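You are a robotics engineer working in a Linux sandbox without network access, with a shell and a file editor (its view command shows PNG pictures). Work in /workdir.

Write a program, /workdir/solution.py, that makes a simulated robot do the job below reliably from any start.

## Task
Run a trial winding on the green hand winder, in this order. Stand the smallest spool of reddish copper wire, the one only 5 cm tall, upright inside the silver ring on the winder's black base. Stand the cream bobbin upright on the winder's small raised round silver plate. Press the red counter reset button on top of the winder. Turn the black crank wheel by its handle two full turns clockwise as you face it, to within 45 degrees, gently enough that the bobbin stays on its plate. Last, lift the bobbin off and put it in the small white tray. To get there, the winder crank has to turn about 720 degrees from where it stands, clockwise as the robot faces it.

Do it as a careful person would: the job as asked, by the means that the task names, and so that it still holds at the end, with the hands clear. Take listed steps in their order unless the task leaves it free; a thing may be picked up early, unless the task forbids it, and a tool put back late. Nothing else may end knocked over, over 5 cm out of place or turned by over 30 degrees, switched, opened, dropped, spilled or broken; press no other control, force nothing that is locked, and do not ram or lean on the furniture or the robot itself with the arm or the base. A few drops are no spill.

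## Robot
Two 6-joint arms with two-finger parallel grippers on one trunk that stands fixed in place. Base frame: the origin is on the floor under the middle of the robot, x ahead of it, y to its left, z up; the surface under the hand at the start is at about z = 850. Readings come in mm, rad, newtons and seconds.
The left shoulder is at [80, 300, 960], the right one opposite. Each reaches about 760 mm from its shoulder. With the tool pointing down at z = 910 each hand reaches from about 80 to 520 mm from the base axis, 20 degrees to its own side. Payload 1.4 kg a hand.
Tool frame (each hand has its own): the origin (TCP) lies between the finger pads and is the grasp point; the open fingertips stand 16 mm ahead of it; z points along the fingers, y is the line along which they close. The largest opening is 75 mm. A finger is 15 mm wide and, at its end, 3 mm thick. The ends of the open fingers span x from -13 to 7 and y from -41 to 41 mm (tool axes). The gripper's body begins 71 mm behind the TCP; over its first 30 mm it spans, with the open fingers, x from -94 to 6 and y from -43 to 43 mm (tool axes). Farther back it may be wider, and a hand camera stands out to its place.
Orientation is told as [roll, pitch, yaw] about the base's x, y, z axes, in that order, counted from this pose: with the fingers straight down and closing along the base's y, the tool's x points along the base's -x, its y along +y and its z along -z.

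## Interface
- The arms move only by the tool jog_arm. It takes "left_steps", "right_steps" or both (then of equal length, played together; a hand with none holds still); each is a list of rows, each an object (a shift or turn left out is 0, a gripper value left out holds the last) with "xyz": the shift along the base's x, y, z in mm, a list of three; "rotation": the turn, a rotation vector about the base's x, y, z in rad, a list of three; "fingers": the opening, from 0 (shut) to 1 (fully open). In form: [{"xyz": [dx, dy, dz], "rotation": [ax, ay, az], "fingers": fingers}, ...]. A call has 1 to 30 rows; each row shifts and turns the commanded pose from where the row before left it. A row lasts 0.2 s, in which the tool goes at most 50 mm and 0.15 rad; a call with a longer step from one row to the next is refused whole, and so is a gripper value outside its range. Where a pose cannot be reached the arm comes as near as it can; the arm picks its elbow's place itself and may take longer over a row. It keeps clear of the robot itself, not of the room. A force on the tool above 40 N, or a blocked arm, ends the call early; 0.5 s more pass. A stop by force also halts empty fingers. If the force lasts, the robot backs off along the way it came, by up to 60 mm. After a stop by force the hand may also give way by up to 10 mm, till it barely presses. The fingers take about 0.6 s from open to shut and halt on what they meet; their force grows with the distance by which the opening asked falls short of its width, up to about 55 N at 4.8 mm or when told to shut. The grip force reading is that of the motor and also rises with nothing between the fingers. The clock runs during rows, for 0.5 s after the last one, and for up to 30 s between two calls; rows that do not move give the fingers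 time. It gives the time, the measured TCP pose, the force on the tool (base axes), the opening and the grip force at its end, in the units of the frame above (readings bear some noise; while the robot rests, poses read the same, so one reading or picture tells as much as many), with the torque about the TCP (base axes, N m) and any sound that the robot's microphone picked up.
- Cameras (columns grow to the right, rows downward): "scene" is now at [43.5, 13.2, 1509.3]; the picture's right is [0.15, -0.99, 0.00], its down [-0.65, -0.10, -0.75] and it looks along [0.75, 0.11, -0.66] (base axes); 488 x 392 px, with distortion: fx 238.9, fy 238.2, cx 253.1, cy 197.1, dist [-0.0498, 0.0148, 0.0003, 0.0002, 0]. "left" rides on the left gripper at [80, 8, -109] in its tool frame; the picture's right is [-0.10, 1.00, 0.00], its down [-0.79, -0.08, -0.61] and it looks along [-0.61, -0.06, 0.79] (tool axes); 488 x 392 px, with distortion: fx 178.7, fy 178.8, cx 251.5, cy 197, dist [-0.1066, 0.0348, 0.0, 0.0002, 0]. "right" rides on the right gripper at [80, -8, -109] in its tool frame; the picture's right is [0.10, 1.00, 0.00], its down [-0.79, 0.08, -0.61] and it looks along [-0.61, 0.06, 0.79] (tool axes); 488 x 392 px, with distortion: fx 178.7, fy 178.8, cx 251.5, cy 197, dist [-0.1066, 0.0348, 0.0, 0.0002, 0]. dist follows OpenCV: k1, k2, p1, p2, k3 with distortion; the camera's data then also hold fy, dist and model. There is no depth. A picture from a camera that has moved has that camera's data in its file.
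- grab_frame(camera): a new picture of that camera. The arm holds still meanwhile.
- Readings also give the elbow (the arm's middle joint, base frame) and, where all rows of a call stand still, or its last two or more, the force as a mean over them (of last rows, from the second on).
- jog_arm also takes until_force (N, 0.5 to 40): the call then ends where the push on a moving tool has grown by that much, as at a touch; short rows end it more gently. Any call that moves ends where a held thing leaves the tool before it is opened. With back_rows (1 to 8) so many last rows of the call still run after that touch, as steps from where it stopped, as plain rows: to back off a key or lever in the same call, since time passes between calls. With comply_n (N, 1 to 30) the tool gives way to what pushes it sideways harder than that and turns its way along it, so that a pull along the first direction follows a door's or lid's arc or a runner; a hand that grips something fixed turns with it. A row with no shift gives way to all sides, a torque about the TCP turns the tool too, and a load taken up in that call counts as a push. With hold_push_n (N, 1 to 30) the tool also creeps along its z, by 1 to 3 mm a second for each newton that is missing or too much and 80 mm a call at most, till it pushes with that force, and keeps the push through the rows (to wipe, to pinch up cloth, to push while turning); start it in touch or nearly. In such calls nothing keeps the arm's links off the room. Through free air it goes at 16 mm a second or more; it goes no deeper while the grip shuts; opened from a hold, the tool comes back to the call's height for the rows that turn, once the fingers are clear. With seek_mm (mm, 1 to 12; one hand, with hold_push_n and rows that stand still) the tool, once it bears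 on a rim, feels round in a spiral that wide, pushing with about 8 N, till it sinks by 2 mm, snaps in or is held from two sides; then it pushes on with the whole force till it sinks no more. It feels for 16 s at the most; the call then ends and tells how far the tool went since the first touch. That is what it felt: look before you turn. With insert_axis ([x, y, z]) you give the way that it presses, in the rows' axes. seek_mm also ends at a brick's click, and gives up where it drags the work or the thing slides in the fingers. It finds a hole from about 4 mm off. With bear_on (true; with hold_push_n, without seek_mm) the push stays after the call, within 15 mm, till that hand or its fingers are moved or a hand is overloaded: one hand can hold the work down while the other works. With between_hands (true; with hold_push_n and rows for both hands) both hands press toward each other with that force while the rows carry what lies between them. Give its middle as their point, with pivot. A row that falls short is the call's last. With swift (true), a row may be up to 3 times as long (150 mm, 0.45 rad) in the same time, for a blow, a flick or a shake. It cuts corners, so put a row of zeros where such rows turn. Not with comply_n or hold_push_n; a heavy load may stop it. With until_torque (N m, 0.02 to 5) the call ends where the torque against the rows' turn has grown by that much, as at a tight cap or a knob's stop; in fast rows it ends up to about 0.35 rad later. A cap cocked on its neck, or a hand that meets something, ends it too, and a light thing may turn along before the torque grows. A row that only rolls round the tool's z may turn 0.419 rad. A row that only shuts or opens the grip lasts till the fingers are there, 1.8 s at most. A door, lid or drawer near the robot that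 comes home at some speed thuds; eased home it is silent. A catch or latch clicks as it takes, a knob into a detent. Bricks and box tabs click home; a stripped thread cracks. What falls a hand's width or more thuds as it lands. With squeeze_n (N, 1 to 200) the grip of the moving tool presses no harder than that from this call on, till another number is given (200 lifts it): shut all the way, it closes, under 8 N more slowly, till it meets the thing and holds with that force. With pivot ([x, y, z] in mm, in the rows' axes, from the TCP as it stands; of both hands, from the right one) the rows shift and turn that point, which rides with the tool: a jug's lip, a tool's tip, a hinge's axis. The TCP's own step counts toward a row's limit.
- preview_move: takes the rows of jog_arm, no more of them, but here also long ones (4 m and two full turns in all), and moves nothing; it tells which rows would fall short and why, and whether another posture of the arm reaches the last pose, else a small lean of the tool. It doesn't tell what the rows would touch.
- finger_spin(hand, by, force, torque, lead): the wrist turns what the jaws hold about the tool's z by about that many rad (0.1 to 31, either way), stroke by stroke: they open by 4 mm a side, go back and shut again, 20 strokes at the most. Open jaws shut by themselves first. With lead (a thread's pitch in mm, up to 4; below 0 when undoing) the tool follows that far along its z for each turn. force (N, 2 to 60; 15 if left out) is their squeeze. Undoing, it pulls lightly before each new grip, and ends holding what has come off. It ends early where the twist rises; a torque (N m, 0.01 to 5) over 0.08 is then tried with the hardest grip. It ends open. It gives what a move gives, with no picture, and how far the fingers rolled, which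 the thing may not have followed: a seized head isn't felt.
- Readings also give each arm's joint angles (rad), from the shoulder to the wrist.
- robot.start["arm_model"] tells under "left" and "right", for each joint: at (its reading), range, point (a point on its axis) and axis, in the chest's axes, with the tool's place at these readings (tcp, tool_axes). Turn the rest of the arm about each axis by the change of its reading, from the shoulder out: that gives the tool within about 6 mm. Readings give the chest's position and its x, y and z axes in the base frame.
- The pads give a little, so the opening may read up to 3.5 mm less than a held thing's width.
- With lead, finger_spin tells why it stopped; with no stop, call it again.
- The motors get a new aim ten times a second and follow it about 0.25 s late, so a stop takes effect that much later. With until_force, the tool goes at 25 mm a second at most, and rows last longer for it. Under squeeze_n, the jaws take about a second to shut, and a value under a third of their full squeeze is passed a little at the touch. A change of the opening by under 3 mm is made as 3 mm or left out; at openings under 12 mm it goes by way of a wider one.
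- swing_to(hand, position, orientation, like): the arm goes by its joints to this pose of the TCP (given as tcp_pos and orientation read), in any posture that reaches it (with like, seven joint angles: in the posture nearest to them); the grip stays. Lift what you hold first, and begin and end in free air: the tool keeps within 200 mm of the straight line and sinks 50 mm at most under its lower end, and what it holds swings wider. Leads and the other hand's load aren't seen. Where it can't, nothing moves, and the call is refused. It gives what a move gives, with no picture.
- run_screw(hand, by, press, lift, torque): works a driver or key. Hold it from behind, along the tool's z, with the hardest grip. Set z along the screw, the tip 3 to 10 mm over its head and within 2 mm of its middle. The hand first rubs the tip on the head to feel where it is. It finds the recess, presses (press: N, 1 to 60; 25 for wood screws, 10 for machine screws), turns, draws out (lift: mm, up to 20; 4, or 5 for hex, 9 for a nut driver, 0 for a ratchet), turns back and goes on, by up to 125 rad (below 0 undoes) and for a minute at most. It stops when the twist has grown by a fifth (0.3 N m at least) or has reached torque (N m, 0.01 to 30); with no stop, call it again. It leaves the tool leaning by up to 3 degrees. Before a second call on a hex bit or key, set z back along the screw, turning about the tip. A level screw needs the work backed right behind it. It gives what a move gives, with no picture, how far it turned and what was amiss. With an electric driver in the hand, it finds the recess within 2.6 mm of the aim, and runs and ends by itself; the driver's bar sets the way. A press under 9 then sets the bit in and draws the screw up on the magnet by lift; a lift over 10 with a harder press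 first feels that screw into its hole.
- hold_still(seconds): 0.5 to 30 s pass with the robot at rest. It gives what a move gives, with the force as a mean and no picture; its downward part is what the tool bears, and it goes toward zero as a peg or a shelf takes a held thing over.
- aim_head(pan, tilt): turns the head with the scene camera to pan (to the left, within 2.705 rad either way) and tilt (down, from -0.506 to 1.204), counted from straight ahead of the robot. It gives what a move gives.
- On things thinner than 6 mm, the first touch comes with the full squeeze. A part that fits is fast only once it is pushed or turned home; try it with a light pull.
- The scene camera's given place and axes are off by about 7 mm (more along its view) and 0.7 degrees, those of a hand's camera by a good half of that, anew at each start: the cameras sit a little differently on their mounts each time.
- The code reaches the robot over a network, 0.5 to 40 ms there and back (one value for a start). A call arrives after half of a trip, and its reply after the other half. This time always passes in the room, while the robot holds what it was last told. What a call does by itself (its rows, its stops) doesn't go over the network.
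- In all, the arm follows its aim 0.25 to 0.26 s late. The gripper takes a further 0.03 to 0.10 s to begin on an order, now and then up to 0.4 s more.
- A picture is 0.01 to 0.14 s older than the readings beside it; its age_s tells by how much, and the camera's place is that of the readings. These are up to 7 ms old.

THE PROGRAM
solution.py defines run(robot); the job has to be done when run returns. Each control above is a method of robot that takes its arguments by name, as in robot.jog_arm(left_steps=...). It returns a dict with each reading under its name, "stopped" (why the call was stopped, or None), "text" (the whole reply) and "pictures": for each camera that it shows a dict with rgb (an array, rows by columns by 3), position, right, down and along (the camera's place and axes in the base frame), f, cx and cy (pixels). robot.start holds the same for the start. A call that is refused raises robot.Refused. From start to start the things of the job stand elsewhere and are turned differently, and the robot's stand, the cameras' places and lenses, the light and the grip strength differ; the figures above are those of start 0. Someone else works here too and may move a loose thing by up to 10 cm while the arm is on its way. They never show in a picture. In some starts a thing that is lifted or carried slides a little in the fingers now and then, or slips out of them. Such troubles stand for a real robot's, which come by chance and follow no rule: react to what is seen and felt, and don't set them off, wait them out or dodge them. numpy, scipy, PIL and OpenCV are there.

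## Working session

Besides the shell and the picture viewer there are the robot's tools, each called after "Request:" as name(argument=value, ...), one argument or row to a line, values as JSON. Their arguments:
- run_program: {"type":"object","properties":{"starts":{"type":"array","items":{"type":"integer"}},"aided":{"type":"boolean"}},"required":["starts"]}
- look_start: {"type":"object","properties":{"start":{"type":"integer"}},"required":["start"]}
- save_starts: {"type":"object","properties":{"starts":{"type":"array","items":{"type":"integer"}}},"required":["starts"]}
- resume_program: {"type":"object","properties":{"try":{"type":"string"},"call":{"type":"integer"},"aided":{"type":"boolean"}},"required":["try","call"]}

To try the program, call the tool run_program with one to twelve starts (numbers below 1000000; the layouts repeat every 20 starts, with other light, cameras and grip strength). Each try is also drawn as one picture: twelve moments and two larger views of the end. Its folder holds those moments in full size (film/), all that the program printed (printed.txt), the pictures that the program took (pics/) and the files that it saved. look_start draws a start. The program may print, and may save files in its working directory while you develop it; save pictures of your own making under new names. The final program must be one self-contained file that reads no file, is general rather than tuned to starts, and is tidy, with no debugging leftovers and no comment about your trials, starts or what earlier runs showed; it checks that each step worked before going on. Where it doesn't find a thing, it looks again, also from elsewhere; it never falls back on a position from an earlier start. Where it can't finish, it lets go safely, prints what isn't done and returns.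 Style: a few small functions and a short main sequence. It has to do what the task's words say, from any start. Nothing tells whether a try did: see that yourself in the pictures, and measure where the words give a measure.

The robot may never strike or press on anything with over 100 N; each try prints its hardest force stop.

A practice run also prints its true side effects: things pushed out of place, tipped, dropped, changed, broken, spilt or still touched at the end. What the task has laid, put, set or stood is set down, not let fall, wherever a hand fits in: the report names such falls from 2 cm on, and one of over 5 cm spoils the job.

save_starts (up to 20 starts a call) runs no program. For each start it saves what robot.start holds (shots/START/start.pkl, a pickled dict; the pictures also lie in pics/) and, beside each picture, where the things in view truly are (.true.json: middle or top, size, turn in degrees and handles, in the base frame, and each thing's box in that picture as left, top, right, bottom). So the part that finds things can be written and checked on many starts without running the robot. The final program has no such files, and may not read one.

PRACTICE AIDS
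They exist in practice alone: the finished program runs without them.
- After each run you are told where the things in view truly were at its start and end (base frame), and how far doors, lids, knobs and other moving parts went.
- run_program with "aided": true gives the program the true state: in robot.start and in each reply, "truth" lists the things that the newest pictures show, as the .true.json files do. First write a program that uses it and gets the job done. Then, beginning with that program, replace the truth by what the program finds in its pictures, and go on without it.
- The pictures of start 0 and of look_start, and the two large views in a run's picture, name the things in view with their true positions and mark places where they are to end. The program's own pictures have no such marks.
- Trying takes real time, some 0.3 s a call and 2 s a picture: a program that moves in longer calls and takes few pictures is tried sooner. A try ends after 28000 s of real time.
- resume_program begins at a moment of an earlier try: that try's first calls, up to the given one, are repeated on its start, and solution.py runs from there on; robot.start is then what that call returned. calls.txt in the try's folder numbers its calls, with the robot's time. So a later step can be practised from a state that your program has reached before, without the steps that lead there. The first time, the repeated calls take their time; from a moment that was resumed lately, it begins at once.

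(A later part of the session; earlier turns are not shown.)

```bash
cd /workdir; cat src/40_find.py src/50_arm.py
```

```text
# ---------------------------------------------------------------- finding things

def bodies(layout, *names, but=()):
    """(parts, pose) of the named things of the layout, or of all but some."""
    return [(MODELS[name], layout[name]) for name in names or layout if name not in but]


def flat(frame, height):
    """The upright pose at this height that is nearest to frame."""
    return pose((*frame[:2, 3], height), Z * np.degrees(np.arctan2(frame[1, 0], frame[0, 0])))


def patches(view, colour, height, radii):
    """Places, taken at this height, of the patches of a colour whose half width lies within radii."""
    red, green, blue = np.moveaxis(cv2.GaussianBlur(view.rgb, (0, 0), 0.7), 2, 0)
    high, low = np.maximum(red, np.maximum(green, blue)), np.minimum(red, np.minimum(green, blue))
    mask = {"green": (green > 1.06 * red + 1) & (green > 1.05 * blue + 1) & (green > 25) & (green < 190),
            "red": red > 1.25 * (green + blue) + 15,
            "pale": (low > 0.77 * high) & (high > 90)}[colour]
    inside = cv2.GaussianBlur(cv2.distanceTransform(mask.astype(np.uint8), cv2.DIST_L2, 5), (0, 0), 1.0)
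    rows, columns = np.nonzero((inside > 0.8) & (inside == cv2.dilate(inside, np.ones((9, 9)))))
    if not len(rows):
        return []
    places = view.at_height(np.c_[columns, rows], height)
    radius = inside[rows, columns] * np.linalg.norm(places - view.eye, axis=1) / view.focal[0]
    keep = (radius > radii[0]) & (radius < radii[1]) & (np.abs(places[:, :2] - [600, 0]) < [330, 700]).all(1)
    return places[keep][np.argsort(-radius[keep])][:14]


def find_winder(view):
    """The winder's pose from a head picture, or None."""
    best, best_score = None, 0.33
    for place, yaw in itertools.product(patches(view, "green", BENCH + 185, (20, 120))[:4], (0, -15, 15)):
        frame = pose((*place[:2], BENCH), yaw * Z) @ pose((-70, 0, 0))
        for search in (16, 6):
            motion, score, _ = fit(view, [(WINDER, frame)], [(BENCH_TOP, frame)],
                                   freedoms(frame[:3, 3], (25, 25, 6), (1, 1, 8)), search)
            frame = flat(motion @ frame, BENCH)
        if score > best_score:
            best, best_score = frame, score
        if best_score > 0.5:
            break
    return best


def rest_height(layout, place, name):
    """The height of what lies under this place."""
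    winder, tray = apply(inverse(layout["winder"]), place), layout.get("tray")
    if name == "tray":
        return BENCH
    if tray is not None and (np.abs(apply(inverse(tray), place)[:2]) < [63, 48]).all():
        return BENCH + TRAY_FLOOR
    if np.linalg.norm((winder - PLATE)[:2]) < 30:
        return BENCH + PLATE[2]
    if np.linalg.norm((winder - RING)[:2]) < 55:
        return BENCH + RING[2]
    return 2000 - cast(np.r_[place[:2], 2000], -Z[None], [(WINDER[:3], layout["winder"])])[0].clip(0, 2000 - BENCH)[0]


def middle(name, frame):
    return apply(frame, HEIGHTS[name] / 2 * Z)


def lean(frame):
    """Degrees between a thing's axis and the vertical."""
    return np.degrees(np.arccos(min(abs(frame[2, 2]), 1.0)))


def refit(view, layout, name, frame, others, shift, turn, search):
    """Pose, score and outline length of a loose thing, fitted from a guess."""
    motion, score, length = fit(view, [(MODELS[name], frame)], bodies(layout, but=[name]) + others,
                                freedoms(middle(name, frame), shift, turn), search)
    return motion @ frame, score, length


def guesses(view, layout, name, lying):
    """Poses in which the thing might be, from the patches of its colour."""
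    colour, level, radii = {"spool": ("red", 25, (3, 26)), "bobbin": ("pale", 40, (7, 34)),
                            "tray": ("pale", 15, (22, 75))}[name]
    for place in patches(view, colour, BENCH + level, radii):
        for _ in range(2):
            floor = rest_height(layout, place, name)
            place = view.at_height(view.project(place[None]), floor + level)[0]
        if name == "spool":
            place = place + 15 * unit((place - view.eye) * [1, 1, 0])
        for yaw in range(0, 180, 30) if lying or name == "tray" else (0,):
            frame = pose((*place[:2], floor), yaw * Z)
            yield frame @ pose((-HEIGHTS[name] / 2, 0, FLANGE_RADIUS), 90 * Y) if lying else frame


def confirm(view, layout, name, frame, others):
    """The pose near frame in which a loose thing may rest, and how well it shows there."""
    centre, lying = middle(name, frame), lean(frame) > 45
    floor = rest_height(layout, centre, name)
    frame = pose((*centre[:2], floor), Z * np.degrees(np.arctan2(*frame[1::-1, 2 if lying else 0])))
    if lying:
        frame = frame @ pose((-HEIGHTS[name] / 2, 0, FLANGE_RADIUS), 90 * Y)
    size = view.focal[0] / np.linalg.norm(centre - view.eye)
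    frame, score, length = refit(view, layout, name, frame, others, (15, 15, 1),
                                 (0.3, 0.3, 15 if lying or name == "tray" else 0), min(round(22 * size), 30))
    return frame, score * min(1.0, length / (size * (350 if name == "tray" else 130)))


def find(view, layout, name, others, lying):
    """The best pose of a loose thing anywhere on the bench, and its score."""
    return max((confirm(view, layout, name, frame, others) for frame in guesses(view, layout, name, lying)),
               key=lambda found: found[1], default=(None, 0.0))


def in_sight(view, layout, name):
    """Whether the arms leave most of a thing's outline free."""
    own, rest = bodies(layout, name), bodies(layout, but=[name])
    return len(outline(view, own, rest + view.hiding)[0]) > 0.6 * len(outline(view, own, rest)[0])
# ---------------------------------------------------------------- arms

FULL_GAP = 75.0
FINGERTIPS = np.array([(7.5, -38.5, 15.5), (7.5, 38.5, 15.5)])
PINCH = np.array([-3.5, 0, 3])                          # the middle of the pads' ends
FINGERS_DOWN = pose(turn=180 * Y)
TURNING = [0, 1, 3, 4, 5, 6]
JOINT_PLAY = np.array([3, 11, 8, 7, 3, 2]) / 1000       # rad by which a moving joint trails its aim
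JOINT_PACE = np.array([6, 5, 6, 10, 10, 14]) / 100      # rad a row; faster joints trail more
JOINT_DOUBT = np.radians([0.5, 0.5, 0.7, 2.0, 2.0, 2.0])  # likely error of a joint's reading


class Trouble(Exception):
    """A step did not go as it should."""


def aimed(place, yaw, tilt):
    """A tool pose with level jaws whose fingers lean by tilt from straight down toward yaw."""
    return pose(place, yaw * Z) @ pose(turn=-tilt * Y) @ FINGERS_DOWN


def between(start, end, step):
    """Poses from start (left out) to end, at most step mm and a matching turn apart."""
    shift, turn = (end - start)[:3, 3], turn_of(end @ inverse(start))
    count = int(max(np.linalg.norm(shift) / step, np.linalg.norm(turn) / (0.2 * step))) + 1
    return [pose(start[:3, 3] + share * shift, share * turn) @ pose(turn=turn_of(start))
            for share in np.arange(1, count + 1) / count]


def difference(frame, origin):
    """Shift (mm) and rotation vector (rad) from origin to frame."""
    return np.r_[(frame - origin)[:3, 3], np.radians(turn_of(frame @ inverse(origin)))]


def stepped(frame, step):
    """The pose after a shift (mm) and a turn (rad) about its own origin."""
    result = pose(turn=np.degrees(step[3:])) @ frame
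    result[:3, 3] = frame[:3, 3] + step[:3]
    return result


class Arm:
    """One arm. Its poses are true ones: the readings, corrected by what its camera has seen."""

    def __init__(self, robot, side):
        self.robot, self.side = robot, side
        self.outward = 1 if side == "left" else -1
        model, chest = robot.start["arm_model"][side], pose(robot.start["chest position"])
        chest[:3, :3] = np.array(robot.start["chest axes"]).T
        self.zero, self.limits = np.array(model["at"])[TURNING], np.array(model["range"])[TURNING]
        self.points = apply(chest, model["point"])[TURNING]
        self.axes = unit(np.array(model["axis"])[TURNING] @ chest[:3, :3].T)
        self.home = pose(apply(chest, model["tcp"]))
        self.home[:3, :3] = Rotation.from_matrix(chest[:3, :3] @ np.array(model["tool_axes"]).T).as_matrix()
        self.bias, self.offset, self.heading = np.zeros(6), np.zeros(3), np.zeros(6)
        self.mount, self.load, self.calibrated = None, None, False
        self.read(robot.start)
        self.command = self.reading

    def chain(self, joints):
        """The tool's pose, and a point and the direction of each joint's axis."""
        frame, points, axes = np.eye(4), [], []
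        for point, axis, turn in zip(self.points, self.axes, joints - self.zero):
            points.append(apply(frame, point))
            axes.append(frame[:3, :3] @ axis)
            swing = np.eye(4)
            swing[:3, :3] = cv2.Rodrigues(axis * turn)[0]
            swing[:3, 3] = point - swing[:3, :3] @ point
            frame = frame @ swing
        return frame @ self.home, np.array(points), np.array(axes)

    def invert(self, target, joints):
        """Joint angles near the given ones for a pose of the chain, or None."""
        stretched = 0
        for _ in range(25):
            frame, points, axes = self.chain(joints)
            error = difference(target, frame) * [1, 1, 1, 200, 200, 200]
            if np.abs(error).max() < 0.02:
                return joints
            slope = np.c_[np.cross(axes, frame[:3, 3] - points), 200 * axes]
            change = np.linalg.solve(slope @ slope.T + 4 * np.eye(6), slope @ error)
            joints = joints + change / max(1.0, np.abs(change).max() / 0.4)
            stretched += joints[2] < 0.3
            joints[2] = max(joints[2], 0.3)
            if stretched > 3:
                break
        return None

    def solve(self, target, spare=0.0):
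        """The joint readings at which the tool is truly at target; None if it is out of easy reach."""
        yaw = self.outward * np.radians(self.bearing(target[:3, 3]))
        joints = self.invert(pose(-self.offset) @ target, np.array([-yaw, 0.6, 1.4, 0, np.pi / 2, 0]))
        if joints is None:
            return None
        joints = joints - self.bias
        room = np.minimum(joints - self.limits[:, 0], self.limits[:, 1] - joints)
        return joints if room.min() > 0.02 + spare / 3 and 0.45 + spare < joints[2] < 2.7 - spare else None

    def bearing(self, place):
        """Yaw in degrees from the shoulder to a place."""
        return np.degrees(np.arctan2(*(place - self.points[0])[1::-1]))

    def read(self, reply):
        read = {key[len(self.side) + 1:]: value for key, value in reply.items() if key.startswith(self.side)}
        self.reading = pose(read["tcp_pos"], np.degrees(Rotation.from_euler("xyz", read["orientation"]).as_rotvec()))
        self.reading = self.reading @ FINGERS_DOWN
        self.gap, self.force = read["finger_gap"], np.array(read["force"])
        joints = np.array(read["joint angles"])[TURNING]
        exact = self.invert(self.reading, joints)
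        self.joints = joints if exact is None else exact
        return reply

    @property
    def tool(self):
        return pose(self.offset) @ self.chain(self.joints + self.bias)[0]

    @property
    def lead(self):
        """How far the commanded pose lies beyond the one reached: the soft arm pushes in proportion."""
        return difference(self.command, self.reading)

    def jog(self, steps, **options):
        """Send steps (shift and turn), a row each; gives why the call stopped early, or None."""
        for first in range(0, len(steps), 30):
            rows = [{"xyz": step[:3].tolist(), "rotation": step[3:].tolist()} for step in steps[first:first + 30]]
            reply = self.read(self.robot.jog_arm(**{self.side + "_steps": rows}, **options))
            if reply["stopped"]:
                self.command, self.heading = self.reading, np.zeros(6)
                return reply["stopped"]
            for step in steps[first:first + 30]:
                self.command = stepped(self.command, step)
        return None

    def relax(self, lead):
        """Stop pushing: take the command back till it leads the hand by no more than it did in free air."""
        path = [self.command] + between(self.command, stepped(self.reading, lead), 15)
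        self.jog([difference(b, a) for a, b in zip(path, path[1:])])

    def follow(self, path, **options):
        """Go through the poses, a row each. A joint that turns back is first given its play."""
        mark, before, steps = self.joints, self.joints, []
        last = self.chain(self.joints + self.heading * JOINT_PLAY)[0]
        for target in path:
            joints = self.solve(target, spare=-0.05)
            if joints is None:
                raise Trouble(f"the {self.side} hand can't reach {target[:3, 3].round()}")
            moved = np.abs(joints - mark) > JOINT_PLAY / 3
            self.heading, mark = np.where(moved, np.sign(joints - mark), self.heading), np.where(moved, joints, mark)
            aim = self.chain(joints + self.heading * JOINT_PLAY)[0]
            step = difference(aim, last)
            count = 1 + int(max(np.linalg.norm(step[:3]) / 48, np.linalg.norm(step[3:]) / 0.14,
                                *np.abs(joints - before) / JOINT_PACE))
            steps += [step / count] * count
            last, before = aim, joints
        return self.jog(steps, **options)

    def move(self, *targets, step=20):
        """Go straight from pose to pose; anything that stops the move is trouble."""
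        ends = (self.tool,) + targets
        stopped = self.follow([frame for a, b in zip(ends, targets) for frame in between(a, b, step)])
        if stopped:
            raise Trouble(stopped)

    def settle(self, target, within=(1.5, 1.5, 2.5), step=6):
        """Move to target and take out what the joints' friction leaves."""
        for _ in range(5):
            if (np.abs(difference(target, self.tool)) < np.r_[within, 0.04, 0.04, 0.04]).all():
                return
            self.move(target, step=step)

    def grip(self, gap, **options):
        self.read(self.robot.jog_arm(**{self.side + "_steps": [{"fingers": min(gap / FULL_GAP, 1.0)}]}, **options))

    def links(self):
        """The arm as it hides things from the head camera."""
        _, points, _ = self.chain(self.joints)
        spine = [points[1], points[2], points[3], apply(self.tool, (-44, 0, -75))]
        return [([rod("hidden", a, b, 55, 8) for a, b in zip(spine, spine[1:])], np.eye(4)),
                ([rod("hidden", (0, 0, -118), (100, 0, -112), 22, 8)], self.tool)] + self.in_view()

    def in_view(self):
        """The hand and its load, as they hide things from its own camera."""
        held = [(MODELS[self.load[0]], self.tool @ self.load[1])] if self.load else []
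        return [(hand_model(self.gap), self.tool)] + held

    def picture(self):
        self.read(self.robot.hold_still(seconds=0.5))
        view = View(self.robot.grab_frame(camera=self.side)["pictures"][self.side])
        if self.mount is None:
            self.mount = inverse(self.reading) @ view.pose
        view.pose = self.tool @ self.mount
        return view

    def look(self, layout, search=14, doubt=0.6):
        """Take a picture and correct the tool's pose by where the winder shows in it."""
        view = self.picture()
        view.learn(bodies(layout) + self.in_view())
        _, points, axes = self.chain(self.joints + self.bias)
        joints = np.c_[np.cross(points + self.offset, axes), axes]
        free = doubt * np.vstack([JOINT_DOUBT[:, None] * joints, np.diag([8, 8, 4, 0, 0, 0])[:3]])
        motion, view.score, length = fit(view, bodies(layout, "winder"),
                                         bodies(layout, but=["winder"]) + self.in_view(), free, search)
        if view.score < 0.25 or length < 150:
            view.score = 0.0
            return view
        true = inverse(motion) @ self.tool
        for _ in range(2):
            error = difference(true, self.tool)
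            amounts = np.linalg.pinv(free.T) @ np.r_[error[:3] - np.cross(error[3:], true[:3, 3]), error[3:]]
            self.bias += doubt * JOINT_DOUBT * amounts[:6]
            self.offset += doubt * np.array([8, 8, 4]) * amounts[6:]
        view.pose = self.tool @ self.mount
        return view

    def check_mount(self):
        """Set the camera's place on the hand by the open fingertips, seen against the wall."""
        view = self.picture()
        view.pose = self.mount
        rays = view.rays([fingertip(view, guess) for guess in view.project(FINGERTIPS)])
        across = np.eye(3) - rays[:, :, None] * rays[:, None, :]
        eye = np.linalg.solve(across.sum(0), np.einsum("nij,nj->i", across, FINGERTIPS))
        if np.linalg.norm(eye - view.eye) > 16:
            return False
        self.mount = pose(eye - view.eye) @ self.mount
        return True


def fingertip(view, guess):
    """The pixel of the dark finger's point near guess; the fingers point up in a hand's picture."""
    column, row = np.round(guess).astype(int) - [14, 16]
    patch = cv2.resize(view.image[row:row + 33, column:column + 29, 0], None, fx=4, fy=4)
    dark = patch < (np.percentile(patch, 3) + np.median(patch[:24])) / 2
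    labels = cv2.connectedComponents(dark.astype(np.uint8))[1]
    rows, columns = np.nonzero(labels == np.bincount(labels[-1][dark[-1]], minlength=1).argmax())
    return (np.array([columns[rows < rows.min() + 6].mean(), rows.min()]) + 0.5) / 4 - 0.5 + [column, row]
```

```bash
cd /workdir; cat src/60_plan.py src/70_cell.py
```

```text
# ---------------------------------------------------------------- planning

ROOM = 8.0      # the least room that a plan leaves round the hand


def hand_balls(arm, gap, load):
    """Balls (x, y, z, radius) that fill the hand, its camera and its load, in the tool frame."""
    finger = [(5, 2, 13, 3), (-10, 2, 10, 3), (3, 4, -8, 5), (-18, 4, -8, 5), (2, 7, -28, 8), (-30, 7, -30, 8),
              (2, 13, -52, 12), (3, 15, -68, 13), (-50, 12, -54, 12), (-84, 13, -65, 13)]
    balls = [(x, side * (y + gap / 2), z, r) for x, y, z, r in finger for side in (-1, 1)]
    balls += [(x, y, -86, 16) for x in (-80, -40, -2) for y in (-30, 0, 30)]
    balls += [(-44, 0, -130, 32), (-44, 0, -170, 34), (-85, 0, -160, 36), (-44, 0, -240, 42)]
    balls += [(x, 0, -118, 9) for x in (0, 20, 40, 60)] + [(83, 8 * arm.outward, -112, 18)]
    if load:
        name, grasp = load
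        rim = [(24 * np.cos(a), 24 * np.sin(a), z) for a in np.arange(12) * np.pi / 6 for z in (3, HEIGHTS[name] - 3)]
        balls += [(*point, 4) for point in apply(grasp, rim)]
    return np.array(balls, float)


def clearances(arm, tools, obstacles, gap, load=None):
    """For each tool pose, the least room between the hand and the obstacles."""
    balls = hand_balls(arm, gap, load)
    centres = np.array([apply(tool, balls[:, :3]) for tool in tools])
    room = centres[..., 2] - BENCH
    for parts, frame in obstacles:
        local = apply(inverse(frame), centres)
        for part in parts:
            room = np.minimum(room, part.distance(local))
    return (room - balls[:, 3]).min(1)


def backed(arm, tool, up, back=0.0):
    """The pose raised, and drawn toward the shoulder."""
    return pose(up * Z - back * unit((tool[:3, 3] - arm.points[0]) * [1, 1, 0])) @ tool


def travel(arm, layout, goal, margin=22):
    """Go to goal by the lowest way that keeps clear of everything."""
    start, obstacles = arm.tool, bodies(layout)
    ends = clearances(arm, [start, goal], obstacles, arm.gap, arm.load)
    lowest = min(start[2, 3], goal[2, 3])
    ways = sorted(itertools.product(range(0, 301, 20), (0, 40, 90), (0, 40, 90)), key=lambda w: 2 * w[0] + w[1] + w[2])
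    for wanted in (margin, margin / 2):
        for rise, first, second in ways:
            corners = [backed(arm, end, max(0, lowest + rise - end[2, 3]), back)
                       for end, back in ((start, first), (goal, second))] + [goal]
            path = [frame for a, b in zip([start] + corners, corners) for frame in between(a, b, 20)]
            places = np.array([frame[:3, 3] for frame in path])
            least = np.min([room - 2 + 0.3 * np.linalg.norm(places - end[:3, 3], axis=1)
                            for room, end in zip(ends, (start, goal))], axis=0)
            if ((clearances(arm, path, obstacles, arm.gap, arm.load) > np.minimum(least, wanted)).all()
                    and all(arm.solve(frame) is not None for frame in corners + path[::2])):
                arm.move(*corners)
                return
    raise Trouble(f"the {arm.side} hand finds no free way to {goal[:3, 3].round()}")


def feasible(arm, tools, obstacles, margin, gap=FULL_GAP, spare=0.3):
    """Whether the empty hand is clear of the obstacles, and within easy reach, at all these poses."""
    return (clearances(arm, tools, obstacles, gap).min() > margin
            and all(arm.solve(tool, spare) is not None for tool in tools))


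def turns(arm, place, widest):
    """Yaws from which a hand might come at a place, the most natural first."""
    return [arm.bearing(place) + turn for turn in sorted(range(-widest, widest + 1, 12), key=abs)]


def grasp_poses(arm, name, frame, tilt):
    """Tool poses that pinch the rim of the flange that is, or is to become, the upper one."""
    centre, reach = middle(name, frame), HEIGHTS[name] / 2 - 2.5
    if lean(frame) < 45:
        return [aimed(centre + reach * Z, yaw, tilt) @ pose(-PINCH) for yaw in turns(arm, centre, 72)]
    ends = [unit(frame[:3, 2] * [side, side, 0]) for side in (1, -1)]
    return [aimed(centre + reach * end, np.degrees(np.arctan2(end[1], end[0])), tilt - 90) @ pose(-PINCH)
            for end in ends]


def standing(name, tool, frame):
    """The thing's pose in the tool frame, with its axis toward the flange in the fingers."""
    grasp = inverse(tool) @ frame
    flipped = grasp @ pose(HEIGHTS[name] * Z, 180 * X)
    return max(grasp, flipped, key=lambda way: np.linalg.norm(way[:3, 3]))


def set_down_pose(grasp, spot, yaw, tilt):
    """The tool pose at which the load's rim touches down so that it settles with its middle on spot."""
    tool = aimed((0, 0, 0), yaw, tilt)
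    load = tool @ grasp
    down = unit(load[:3, 2] * load[2, 2] - Z)
    return pose(spot - load[:3, 3] - FLANGE_RADIUS * (down - unit(down * [1, 1, 0]))) @ tool


def plan_set_down(arm, layout, name, grasp, spot, most=32):
    """The set-down that leaves the load most nearly upright: (lean, yaw, tilt), or None."""
    level = np.degrees(np.arctan2(-grasp[2, 2], -grasp[0, 2]))
    for extra in sorted(range(-most, most + 1, 4), key=abs):
        for yaw in turns(arm, spot, 48):
            tool = set_down_pose(grasp, spot, yaw, 90 - level + extra)
            if feasible(arm, [tool, pose(30 * Z) @ tool], bodies(layout, but=[name]), ROOM):
                return abs(extra), yaw, 90 - level + extra
    return None


def plan_grasp(arm, layout, name, spot):
    """The grasp from which the thing can be set down most nearly upright: (cost, tool pose), or None."""
    best = None
    for tilt in range(118, 21, -3):
        for rank, tool in enumerate(grasp_poses(arm, name, layout[name], tilt)):
            if feasible(arm, [tool, pose(30 * Z) @ tool], bodies(layout, but=[name]), ROOM):
                plan = plan_set_down(arm, layout, name, standing(name, tool, layout[name]), spot)
                if plan and (best is None or plan[0] + rank / 2 < best[0]):
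                    best = plan[0] + rank / 2, tool
                break
        if best and best[0] < 2:
            break
    return best


# ---------------------------------------------------------------- looking round

SEEN = 0.3      # the share of an outline that counts as seeing a thing
GAZES = [(-0.1, 0.85), (0.3, 0.7), (-0.5, 0.75), (0.0, 1.1)]


class Cell:
    """The robot, and where it last saw the things on the bench."""

    def __init__(self, robot):
        self.robot, self.layout = robot, {}
        self.arms = [Arm(robot, "right"), Arm(robot, "left")]
        self.crank, self.crank_end = 0.0, None

    def park(self, arm):
        """Take a hand aside, out of the other's way and of the head camera's view."""
        rest = aimed((330, 490 * arm.outward, 1020), 35 * arm.outward, 20)
        if np.linalg.norm((rest - arm.tool)[:3, 3]) < 50:
            return
        if self.layout:
            travel(arm, self.layout, rest, margin=40)
        else:
            arm.move(pose(100 * Z) @ arm.tool, rest)

    def ready(self, arm):
        """Make room for an arm and, at its first use, measure its errors in front of the winder."""
        for other in self.arms:
            if other is not arm:
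                self.park(other)
        for place in ((-200, -130 + 110 * arm.outward, 225), (-240, -130 + 170 * arm.outward, 260),
                      (-170, -130 + 60 * arm.outward, 240)):
            if not arm.calibrated:
                spot, aim = apply(self.layout["winder"], [place, (60, -140, 0)])
                yaw = (np.degrees(np.arctan2(*(aim - spot)[1::-1])) + arm.bearing(spot)) / 2
                travel(arm, self.layout, aimed(spot, yaw, 58), margin=45)
                arm.check_mount()
                arm.look(self.layout, search=44, doubt=1.5)
                arm.calibrated = arm.look(self.layout).score > SEEN
        if not arm.calibrated:
            raise Trouble(f"the {arm.side} hand's camera doesn't find the winder")

    def head_view(self, gaze):
        """A head picture whose pose is corrected by the winder; None if that doesn't show."""
        self.robot.aim_head(pan=gaze[0], tilt=gaze[1])
        self.robot.hold_still(seconds=0.5)
        view = View(self.robot.grab_frame(camera="scene")["pictures"]["scene"])
        if not self.layout:
            frame = find_winder(view)
            if frame is None:
                return None
            self.layout.update(winder=frame, bench=frame, handle=frame, button=frame)
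        view.hiding = [body for arm in self.arms for body in arm.links()]
        view.learn(bodies(self.layout) + view.hiding)
        motion, score, _ = fit(view, bodies(self.layout, "winder"), bodies(self.layout, but=["winder"]) + view.hiding,
                               freedoms(view.eye, 6, 0.7), 6)
        view.pose = inverse(motion) @ view.pose
        return view if score > 0.25 else None

    def locate(self, view, name):
        """Look for a loose thing where it was, then anywhere; tells whether it shows in this view."""
        best = None, 0.0
        if name in self.layout:
            best = confirm(view, self.layout, name, self.layout[name], view.hiding)
        for lying in (False, True)[:1 + (name != "tray")]:
            if best[1] < SEEN + 0.12:
                best = max(best, find(view, self.layout, name, view.hiding, lying), key=lambda found: found[1])
        if best[1] > SEEN:
            self.layout[name] = best[0]
        return best[1] > SEEN

    def views(self):
        """Views of the bench: the head's in several directions, then each hand's from above."""
        for gaze in GAZES:
            yield self.head_view(gaze)
        for arm, shift in itertools.product(self.arms if self.layout else [], (0, 200)):
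            self.ready(arm)
            spot = np.array([400, (300 - shift) * arm.outward, 1120])
            travel(arm, self.layout, aimed(spot, arm.bearing(spot), 15))
            view = arm.look(self.layout)
            view.hiding = arm.in_view()
            yield view

    def survey(self, *names):
        """Find the named things, with the hands out of the way."""
        missing = list(names)
        for arm in self.arms:
            self.park(arm)
        for view in self.views():
            missing = [name for name in missing if view is None or not self.locate(view, name)]
            if not missing:
                return
        raise Trouble("can't find the " + (" and the ".join(missing) if self.layout else "winder"))

    def glance(self):
        """Note loose things that have been moved, as far as the arms let the head camera see them."""
        view = self.head_view(GAZES[0])
        for name in HEIGHTS:
            if view is not None and name in self.layout and in_sight(view, self.layout, name):
                known = self.layout[name]
                if self.locate(view, name) and np.linalg.norm((self.layout[name] - known)[:3, 3]) < 8:
                    self.layout[name] = known

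    def see(self, arm, name):
        """Measure a thing with the hand's camera; gives its shift from where it was thought to be."""
        view = arm.look(self.layout)
        frame, score, length = refit(view, self.layout, name, self.layout[name], arm.in_view(),
                                     (9, 9, 5), (2, 2, 6), 14)
        if score < SEEN or length < 60:
            raise Trouble(f"the {name} is not where it was")
        shift, self.layout[name] = middle(name, frame) - middle(name, self.layout[name]), frame
        return shift

    def see_load(self, arm):
        """Measure how the load sits in the fingers."""
        name, grasp = arm.load
        view = arm.look(self.layout)
        frame, score, _ = refit(view, self.layout, name, arm.tool @ grasp, arm.in_view()[:1], 7, 14, 14)
        if score < SEEN or arm.gap < 25:
            raise Trouble(f"the {name} is not in the fingers as it was")
        arm.load = name, inverse(arm.tool) @ frame
```

```bash
cd /workdir; cat src/75_carry.py src/80_winder.py; cat dev/dbg.py dev/e8.py dev/build.sh
```

```text
# ---------------------------------------------------------------- carrying

SQUEEZE = {"spool": 30, "bobbin": 12}


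def seat(layout, where):
    """Where the middle of a thing's underside belongs."""
    if where == "tray":
        return np.r_[layout["tray"][:2, 3], BENCH + TRAY_FLOOR]
    return apply(layout["winder"], RING if where == "ring" else PLATE)


def is_seated(layout, name, where):
    frame = layout[name]
    if where == "tray":
        return (np.abs(apply(inverse(layout["tray"]), middle(name, frame))) < [50, 35, 45]).all()
    offset = middle(name, frame) - seat(layout, where) - HEIGHTS[name] / 2 * Z
    return lean(frame) < 4 and np.linalg.norm(offset[:2]) < (22 if where == "ring" else 8) and abs(offset[2]) < 5


def approach(cell, name, where):
    """Bring the better hand near a thing, till it is seen to stay put; gives the arm and its grasp."""
    layout = cell.layout
    for _ in range(4):
        plans = [(plan_grasp(arm, layout, name, seat(layout, where)), arm) for arm in cell.arms]
        plans = [(plan[0] + 4 * (not arm.calibrated), plan[1], arm) for plan, arm in plans if plan]
        if not plans:
            raise Trouble(f"no hand can take the {name} to the {where}")
        _, tool, arm = min(plans, key=lambda plan: plan[0])
        if not arm.calibrated:
            cell.ready(arm)
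            continue
        cell.ready(arm)
        before = dict(layout)
        travel(arm, layout, backed(arm, tool, 55, 45))
        cell.glance()
        if all(layout[thing] is before[thing] for thing in before):
            return arm, tool
    raise Trouble(f"the things round the {name} don't stay put")


def pick(cell, name, where):
    """Take a thing by the rim of its upper flange and lift it; gives the arm that holds it."""
    arm, tool = approach(cell, name, where)
    for height in (22, 0, 0):
        shift = cell.see(arm, name)
        if np.linalg.norm(shift) > 20:
            raise Trouble(f"the {name} has moved")
        tool = pose(shift) @ tool
        arm.settle(pose(height * Z) @ tool, within=(2.5, 2.5, 4))
    arm.grip(0, squeeze_n=SQUEEZE[name])
    if not 45 < arm.gap < 60:
        raise Trouble(f"the fingers missed the {name}")
    arm.load = name, standing(name, arm.tool, cell.layout.pop(name))
    arm.move(pose(25 * Z) @ arm.tool, step=8)
    return arm


def bring(cell, arm, where):
    """Carry the load till it hangs just over its seat; gives the pose at which it touches down."""
    layout, name, plan = cell.layout, arm.load[0], None
    cell.see_load(arm)
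    for height in (45, 15, 12):
        if plan is None or abs(lean(arm.tool @ arm.load[1]) - plan[0]) > 8:
            plan = plan_set_down(arm, layout, name, arm.load[1], seat(layout, where))
        if plan is None:
            raise Trouble(f"the {name} can't be set down from this hold")
        tool = set_down_pose(arm.load[1], seat(layout, where), *plan[1:])
        if height > 20:
            travel(arm, layout, pose(height * Z) @ tool)
            if where == "tray":
                cell.see(arm, "tray")
        else:
            arm.settle(pose(height * Z) @ tool, within=(1.5, 1.5, 7))
        cell.see_load(arm)
    return set_down_pose(arm.load[1], seat(layout, where), *plan[1:])


def set_down(cell, arm, tool):
    """Lower the load till it rests, let it go and draw the hand away."""
    name, free = arm.load[0], arm.lead
    for _ in range(3):
        arm.move(pose(-4 * Z) @ tool, step=3)
        if (arm.tool - tool)[2, 3] < 2:
            break
    arm.relax(free)
    frame = arm.tool @ arm.load[1]
    arm.grip(arm.gap + 9)
    arm.load, cell.layout[name] = None, frame
    arm.grip(FULL_GAP)
    arm.move(backed(arm, arm.tool, 40, 30), step=8)


def deliver(cell, name, where):
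    """Stand a thing on its seat, and see that it stands there."""
    if not is_seated(cell.layout, name, where):
        arm = pick(cell, name, where)
        set_down(cell, arm, bring(cell, arm, where))
        cell.layout[name] = pose(seat(cell.layout, where))
        cell.see(arm, name)
    if not is_seated(cell.layout, name, where):
        raise Trouble(f"the {name} doesn't stand right on the {where}")


# ---------------------------------------------------------------- button and crank

def plan_press(cell):
    """The arm and the pose, as steep as it can reach, at which its shut fingertips touch the button."""
    top = apply(cell.layout["winder"], BUTTON)
    for tilt, arm in itertools.product(range(45, 86, 5), cell.arms[::-1]):
        for yaw in turns(arm, top, 12):
            tool = aimed(top, yaw, tilt) @ pose(-FINGERTIPS.mean(0))
            if feasible(arm, [tool, pose(30 * Z) @ tool], bodies(cell.layout, but=["button"]), 6, gap=0, spare=0.5):
                return arm, tool
    raise Trouble("no hand reaches the button")


def press_button(cell):
    arm, tool = plan_press(cell)
    cell.ready(arm)
    arm.grip(0, squeeze_n=20)
    travel(arm, cell.layout, pose(30 * Z) @ tool)
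    arm.look(cell.layout)
    arm.settle(pose(12 * Z) @ tool, within=(1.5, 1.5, 6))
    arm.look(cell.layout)
    arm.settle(pose(10 * Z) @ tool, within=(1.5, 1.5, 6))
    free, force = arm.lead, arm.force
    for _ in range(14):
        arm.move(pose(-10 * Z) @ tool, step=4)
        arm.look(cell.layout)
        say('   press tip',apply(inverse(cell.layout['winder'])@arm.tool,FINGERTIPS.mean(0))-BUTTON,yt(arm.tool),'F',arm.force-force,'lead',(arm.lead-free)[:3],tr('button'))
        if tr('button')['now']>3.7 or (arm.force-force)[2]>28: break
    arm.relax(free)
    arm.move(pose(30 * Z) @ tool, step=8)
    arm.grip(FULL_GAP)


STROKE = 60     # degrees that the crank turns in one hold, the hand rolling along with its fixed handle
GRIP_DEPTH = -83


def handle_point(layout, angle):
    """Where the handle is held when the crank stands angle degrees clockwise from three o'clock."""
    return apply(layout["winder"], HUB + apply(pose(turn=angle * X), (GRIP_DEPTH, -CRANK_RADIUS, 0)))


def crank_pose(layout, angle, roll, tilt):
    turn = pose(turn=turn_of(layout["winder"]))
    return pose(handle_point(layout, angle)) @ turn @ pose(turn=roll * X) @ aimed(-3 * Z, 0, tilt)


def set_crank(layout, angle):
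    layout["handle"] = layout["winder"] @ pose(HUB) @ pose(turn=angle * X) @ pose(-HUB)


def nearest_angle(angle, near):
    return near + (angle - near + 180) % 360 - 180


def plan_crank(cell):
    """The arm, its tilt and its roll in mid stroke, with which it can follow the whole circle."""
    obstacles = bodies(cell.layout, but=["handle"])
    for margin, arm, tilt, roll in itertools.product((12, 5), cell.arms[::-1], (48, 44, 40, 52, 36), (0, -10, -20)):
        tools = [crank_pose(cell.layout, angle, arm.outward * roll + way * STROKE / 2, tilt)
                 for angle in range(0, 360, 30) for way in (-1, 0, 1)]
        if feasible(arm, tools, obstacles, margin, gap=30):
            return arm, tilt, arm.outward * roll
    raise Trouble("no hand can follow the crank's handle round")


def read_crank(cell):
    """Measure the crank's angle, within half a turn of the one counted, from beside the wheel."""
    arm, layout = cell.arms[0], cell.layout
    hub, axis = apply(layout["winder"], HUB), layout["winder"][:3, 0]
    free = np.vstack([0.15 * np.r_[np.cross(hub, axis), axis], freedoms(hub, 1.5, 0)[:3]])
    cell.ready(arm)
    for spot in (((-60, -200, 160), 70, 62), ((-60, -260, 200), 65, 55), ((-90, -190, 190), 45, 55)):
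        travel(arm, layout, layout["winder"] @ aimed(*spot), margin=30)
        view, found = arm.look(layout), []
        for angle in range(0, 360, 12):
            set_crank(layout, angle)
            motion, score, length = fit(view, bodies(layout, "handle"), bodies(layout, but=["handle"]) + arm.in_view(),
                                        free, reaches=(6, 4, 2, 1.5))
            found.append((score * min(1.0, length / 70), angle + turn_of(motion) @ axis))
        score, angle = max(found)
        say('   crank',sorted(np.round(found,2).tolist())[::-1][:8],tr('crank'))
        if score > SEEN:
            cell.crank = nearest_angle(angle, cell.crank)
        set_crank(layout, cell.crank)
        if score > SEEN:
            return cell.crank
    raise Trouble("can't see the crank's handle")


def stroke(cell, arm, goal, roll, tilt):
    """Take the handle, turn it to goal with the hand rolling along from roll, and let it go."""
    layout, free = cell.layout, arm.lead
    arm.grip(0, squeeze_n=35)
    if abs(arm.gap - 2 * HANDLE_RADIUS) > 4:
        raise Trouble("the fingers missed the crank's handle")
    tool = arm.tool
    first = min(cell.crank + np.arange(-30, 31), key=lambda guess: (
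        ((handle_point(layout, guess) - tool[:3, 3]) @ tool[:3, 1] / 2) ** 2 + ((guess - cell.crank) / 6) ** 2))
    held, cell.crank = apply(inverse(tool), handle_point(layout, first)), first
    for _ in range(4):
        angles = np.linspace(cell.crank, goal, int(abs(goal - cell.crank) / 4) + 2)[1:]
        stopped = arm.follow([crank_pose(layout, angle, roll + np.clip(angle - first, -STROKE, STROKE), tilt)
                              for angle in angles])
        _, y, z = apply(inverse(layout["winder"]) @ arm.tool, held) - HUB
        cell.crank = nearest_angle(np.degrees(np.arctan2(-z, -y)), cell.crank)
        if stopped or abs(goal - cell.crank) < 10:
            break
    set_crank(layout, cell.crank)
    if stopped or arm.gap < 2 * HANDLE_RADIUS - 4 or abs(goal - cell.crank) > 30:
        raise Trouble(stopped or "the crank didn't follow the hand")
    arm.relax(free)
    arm.grip(42)


def wind(cell, end):
    """Turn the crank to the angle end, stroke by stroke."""
    layout = cell.layout
    arm, tilt, roll = plan_crank(cell)
    say('crank plan',arm.side,tilt,roll)
    cell.ready(arm)
    arm.grip(50)
    tool = crank_pose(layout, cell.crank, 0, tilt)
    travel(arm, layout, backed(arm, tool, 50, 20))
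    arm.look(layout)
    arm.settle(pose(20 * Z) @ tool, within=(3, 3, 6))
    arm.look(layout)
    arm.move(tool, step=8)
    while abs(end - cell.crank) > 12:
        turn = (end - cell.crank) / np.ceil(abs(end - cell.crank) / (STROKE + 5))
        arm.settle(crank_pose(layout, cell.crank, roll - turn / 2, tilt), within=(3, 3, 4), step=15)
        stroke(cell, arm, cell.crank + turn, roll - turn / 2, tilt)
    arm.move(crank_pose(layout, cell.crank, 0, tilt), step=15)
    arm.move(backed(arm, arm.tool, 50, 20), step=10)
    arm.grip(FULL_GAP)


def turn_crank(cell):
    """Two full turns from where the crank first stood; a later call goes on where this one was cut short."""
    angle = read_crank(cell)
    if cell.crank_end is None:
        cell.crank_end = angle + 720
    if abs(cell.crank_end - angle) > 20:
        wind(cell, cell.crank_end)
        if abs(cell.crank_end - read_crank(cell)) > 20:
            raise Trouble(f"the crank is {cell.crank_end - cell.crank:.0f} degrees short of two turns")
import pickle, os, time
np.set_printoptions(precision=1,suppress=True,linewidth=200)
DBG={'n':0,'truth':{},'t':0,'moves':0}
NAMES={'spool':'copper wire spool','bobbin':'coil bobbin','tray':'counting tray','crank':'winder crank','spindle':'winding spindle','button':'counter reset button'}
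def _truth(rep):
    if 'time_s' in rep: DBG['t']=rep['time_s']
    for t in rep.get('truth') or []:
        if t['name']=='copper wire spool' and t['size'][2]>70: continue
        DBG['truth'][t['name']]=dict(t,n=DBG['n'])
def tr(name):
    t=DBG['truth'].get(NAMES[name])
    return t and {k:t[k] for k in('centre','tilt','now','n') if k in t}
class Spy:
    def __init__(s,r): s.r=r; s.start=r.start; s.Refused=r.Refused; _truth(r.start)
    def __getattr__(s,k):
        f=getattr(s.r,k)
        def g(**kw):
            rep=f(**kw); DBG['n']+=1; _truth(rep); DBG['rep']=rep
            if k=='grab_frame': DBG['pic']=rep['pictures'][kw['camera']]
            if rep.get('stopped'): say('STOP',rep['stopped'][:170])
            for line in rep.get('text','').split('\n'):
                if any(w in line.lower() for w in('sound','heard','click','thud')): say('SOUND',line[:200])
            return rep
        return g
def yt(T):
    y=T[:3,1]; yaw=np.degrees(np.arctan2(-y[0],y[1])); d=np.array([np.cos(np.radians(yaw)),np.sin(np.radians(yaw)),0])
    return np.array([yaw,np.degrees(np.arctan2(T[:3,2]@d,-T[2,2])),np.degrees(np.arcsin(y[2]))])
_LOG=open('log.txt','a')
def say(*a): print('[%d %.0fs]'%(DBG['n'],DBG['t']),*a,file=_LOG,flush=True)
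def rel(name,frame):
    "estimate minus truth, in the winder's frame"
    t=tr(name); c=DBG['truth'].get('winder crank')
    if not t or not c: return ''
    return 'err %s tilt %s (n%d)'%(apply(inverse(DBG['cell'].layout['winder']),middle(name,frame))-(np.array(t['centre'])-[*c['pivot'][:2],850]),t.get('tilt'),t['n'])
def report():
    L=DBG['cell'].layout
    for n in HEIGHTS:
        if n in L: say('   *',n,middle(n,L[n]),'lean %.0f'%lean(L[n]),rel(n,L[n]))
_look=Arm.look
def look(self,layout,*a,**k):
    before=self.tool; v=_look(self,layout,*a,**k); e=difference(self.tool,before)
    say('look',self.side,'%.2f'%v.score,'tool',self.tool[:3,3],yt(self.tool),'corr',e[:3],np.degrees(e[3:]))
    pickle.dump(dict(pic=DBG['pic'],pose=v.pose,before=before,tool=self.tool,mount=self.mount,layout=dict(layout),gap=self.gap,load=self.load,side=self.side,truth=dict(DBG['truth'])),open('look%03d.pkl'%DBG['n'],'wb'))
    return v
Arm.look=look
_mount=Arm.check_mount
def check_mount(self):
    m=self.mount; r=_mount(self); say('mount',self.side,r,(inverse(self.reading)@View(DBG['pic']).pose-self.mount)[:3,3]*-1); return r
Arm.check_mount=check_mount
_move=Arm.move
def move(self,*t,**k):
    _move(self,*t,**k)
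    if DBG.get('moves',1): say('  move',self.side,t[-1][:3,3],'err',(self.tool-t[-1])[:3,3],'F',self.force,'el %.2f'%self.joints[2])
Arm.move=move
_refit=refit
def refit(view,layout,name,*a):
    r=_refit(view,layout,name,*a); DBG['fit']=r; return r
def _wrap(cls,name,after):
    old=getattr(cls,name)
    def new(self,*a,**k):
        r=None
        try:
            r=old(self,*a,**k); return r
        finally: after(self,r,*a)
    setattr(cls,name,new)
_wrap(Cell,'see',lambda c,r,arm,n:say('   see',n,'%.2f %d'%DBG['fit'][1:],'shift',r,'lean %.1f'%lean(DBG['fit'][0]),rel(n,DBG['fit'][0])))
_wrap(Cell,'see_load',lambda c,r,arm:say('   load',arm.load[0],'%.2f %d'%DBG['fit'][1:],'gap',arm.gap,'top in tool',apply(inverse(arm.tool)@DBG['fit'][0],(HEIGHTS[arm.load[0]]-2.5)*Z),'lean %.1f'%lean(DBG['fit'][0]),rel(arm.load[0],DBG['fit'][0])))
_wrap(Cell,'locate',lambda c,r,v,n:say('   locate',n,r,*((middle(n,c.layout[n]),'lean %.0f'%lean(c.layout[n]),rel(n,c.layout[n])) if r else ())))
def _head(c,v,gaze):
    say('head',gaze,v is not None)
    pickle.dump(dict(pic=DBG['pic'],pose=v and v.pose,layout=dict(c.layout),arms=[(a.joints,a.bias,a.offset,a.gap,a.load) for a in c.arms],truth=dict(DBG['truth'])),open('head%03d.pkl'%DBG['n'],'wb'))
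_wrap(Cell,'head_view',_head)
_stroke=stroke
def stroke(cell,arm,goal,*a):
    angle=cell.crank; _stroke(cell,arm,goal,*a); say('   stroke %.0f -> %.0f: %.0f'%(angle,goal,cell.crank),arm.force)
def true_layout():
    T=DBG['truth']; f=lambda t:pose((*t['centre'][:2],850),(0,0,t['yaw'])); W=pose((*T['winder crank']['pivot'][:2],850))
    return dict(winder=W,handle=W,bench=W,button=W,bobbin=f(T['coil bobbin']),spool=f(T['copper wire spool']),tray=f(T['counting tray']))

def run(robot):
    robot=Spy(robot); cell=Cell(robot); DBG['moves']=0; DBG['cell']=cell
    cell.survey("tray","spool","bobbin"); report()
    for f,a in((deliver,("spool","ring")),(deliver,("bobbin","plate")),(press_button,()),(turn_crank,()),(deliver,("bobbin","tray"))):
        say('==',f.__name__,a); f(cell,*a); report()
    cell.survey("tray","spool","bobbin"); report()
#!/bin/bash
cd /workdir; cat src/[1-9]*.py "$@" > solution.py; python3 -m py_compile solution.py && wc -l solution.py
```

```bash
cd /workdir; cat dev/v1.py dev/lib.py; ls runs/012_start0; python3 dev/v1.py 012_start0 74 81
```

```text
exec(open('/workdir/dev/lib.py').read())
ims=[]
for n in sys.argv[2:]:
    d=pickle.load(open(f'/workdir/runs/{sys.argv[1]}/look{int(n):03d}.pkl','rb'))
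    v=View(d['pic']); v.pose=d['pose']
    L=d['layout']; held=[(MODELS[d['load'][0]],d['tool']@d['load'][1])] if d['load'] else []
    ims.append(draw(v,bodies(L,but=['bench'])+held,bodies(L,'bench')+[(hand_model(d['gap']),d['tool'])],1.5,True))
while len(ims)%2: ims.append(0*ims[0])
cv2.imwrite('/workdir/dev/a.png',np.vstack([np.hstack(ims[i:i+2]) for i in range(0,len(ims),2)]))
import pickle,os,glob,json,time,sys
for f in sorted(glob.glob('/workdir/src/[1-8]*.py')): exec(compile(open(f).read(),f,'exec'))
np.set_printoptions(precision=1,suppress=True,linewidth=200)
def truth(s):
    T={t['name']:t for t in json.load(open(f'/workdir/shots/{s}/pics/000_scene.true.json'))['things']}
    f=lambda t:pose((*t['centre'][:2],850),(0,0,t['yaw'])); W=pose((*T['winder crank']['pivot'][:2],850))
    return dict(winder=W,handle=W,bench=W,button=W,bobbin=f(T['coil bobbin']),spool=f(T['copper wire spool']),tray=f(T['counting tray']))
def draw(view,bodies,others,sc=2,flip=False,crop=None):
    im=(255*np.clip(view.rgb/255,0,1)**0.7).astype(np.uint8)[...,::-1]
    im=cv2.resize(im,None,fx=sc,fy=sc,interpolation=cv2.INTER_CUBIC)
    if bodies:
        pts,out,i,o=outline(view,bodies,others,spacing=2.0); px=view.project(pts)
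        for u,v in (px+.5)*sc-.5: cv2.circle(im,(int(u*16),int(v*16)),8,(255,0,255),-1,cv2.LINE_AA,4)
    if crop is not None: im=im[int(crop[1]*sc):int(crop[3]*sc),int(crop[0]*sc):int(crop[2]*sc)]
    return np.ascontiguousarray(im[::-1,::-1]) if flip else im
def yaw_of(F): return np.degrees(np.arctan2(F[1,0],F[0,0]))
calls.txt
film
film.png
head005.pkl
head016.pkl
head052.pkl
log.txt
look010.pkl
look012.pkl
look018.pkl
look021.pkl
look024.pkl
look029.pkl
look032.pkl
look036.pkl
look040.pkl
look048.pkl
look054.pkl
look057.pkl
look060.pkl
look064.pkl
look067.pkl
look070.pkl
look074.pkl
look081.pkl
pics
printed.txt
solution.py
```

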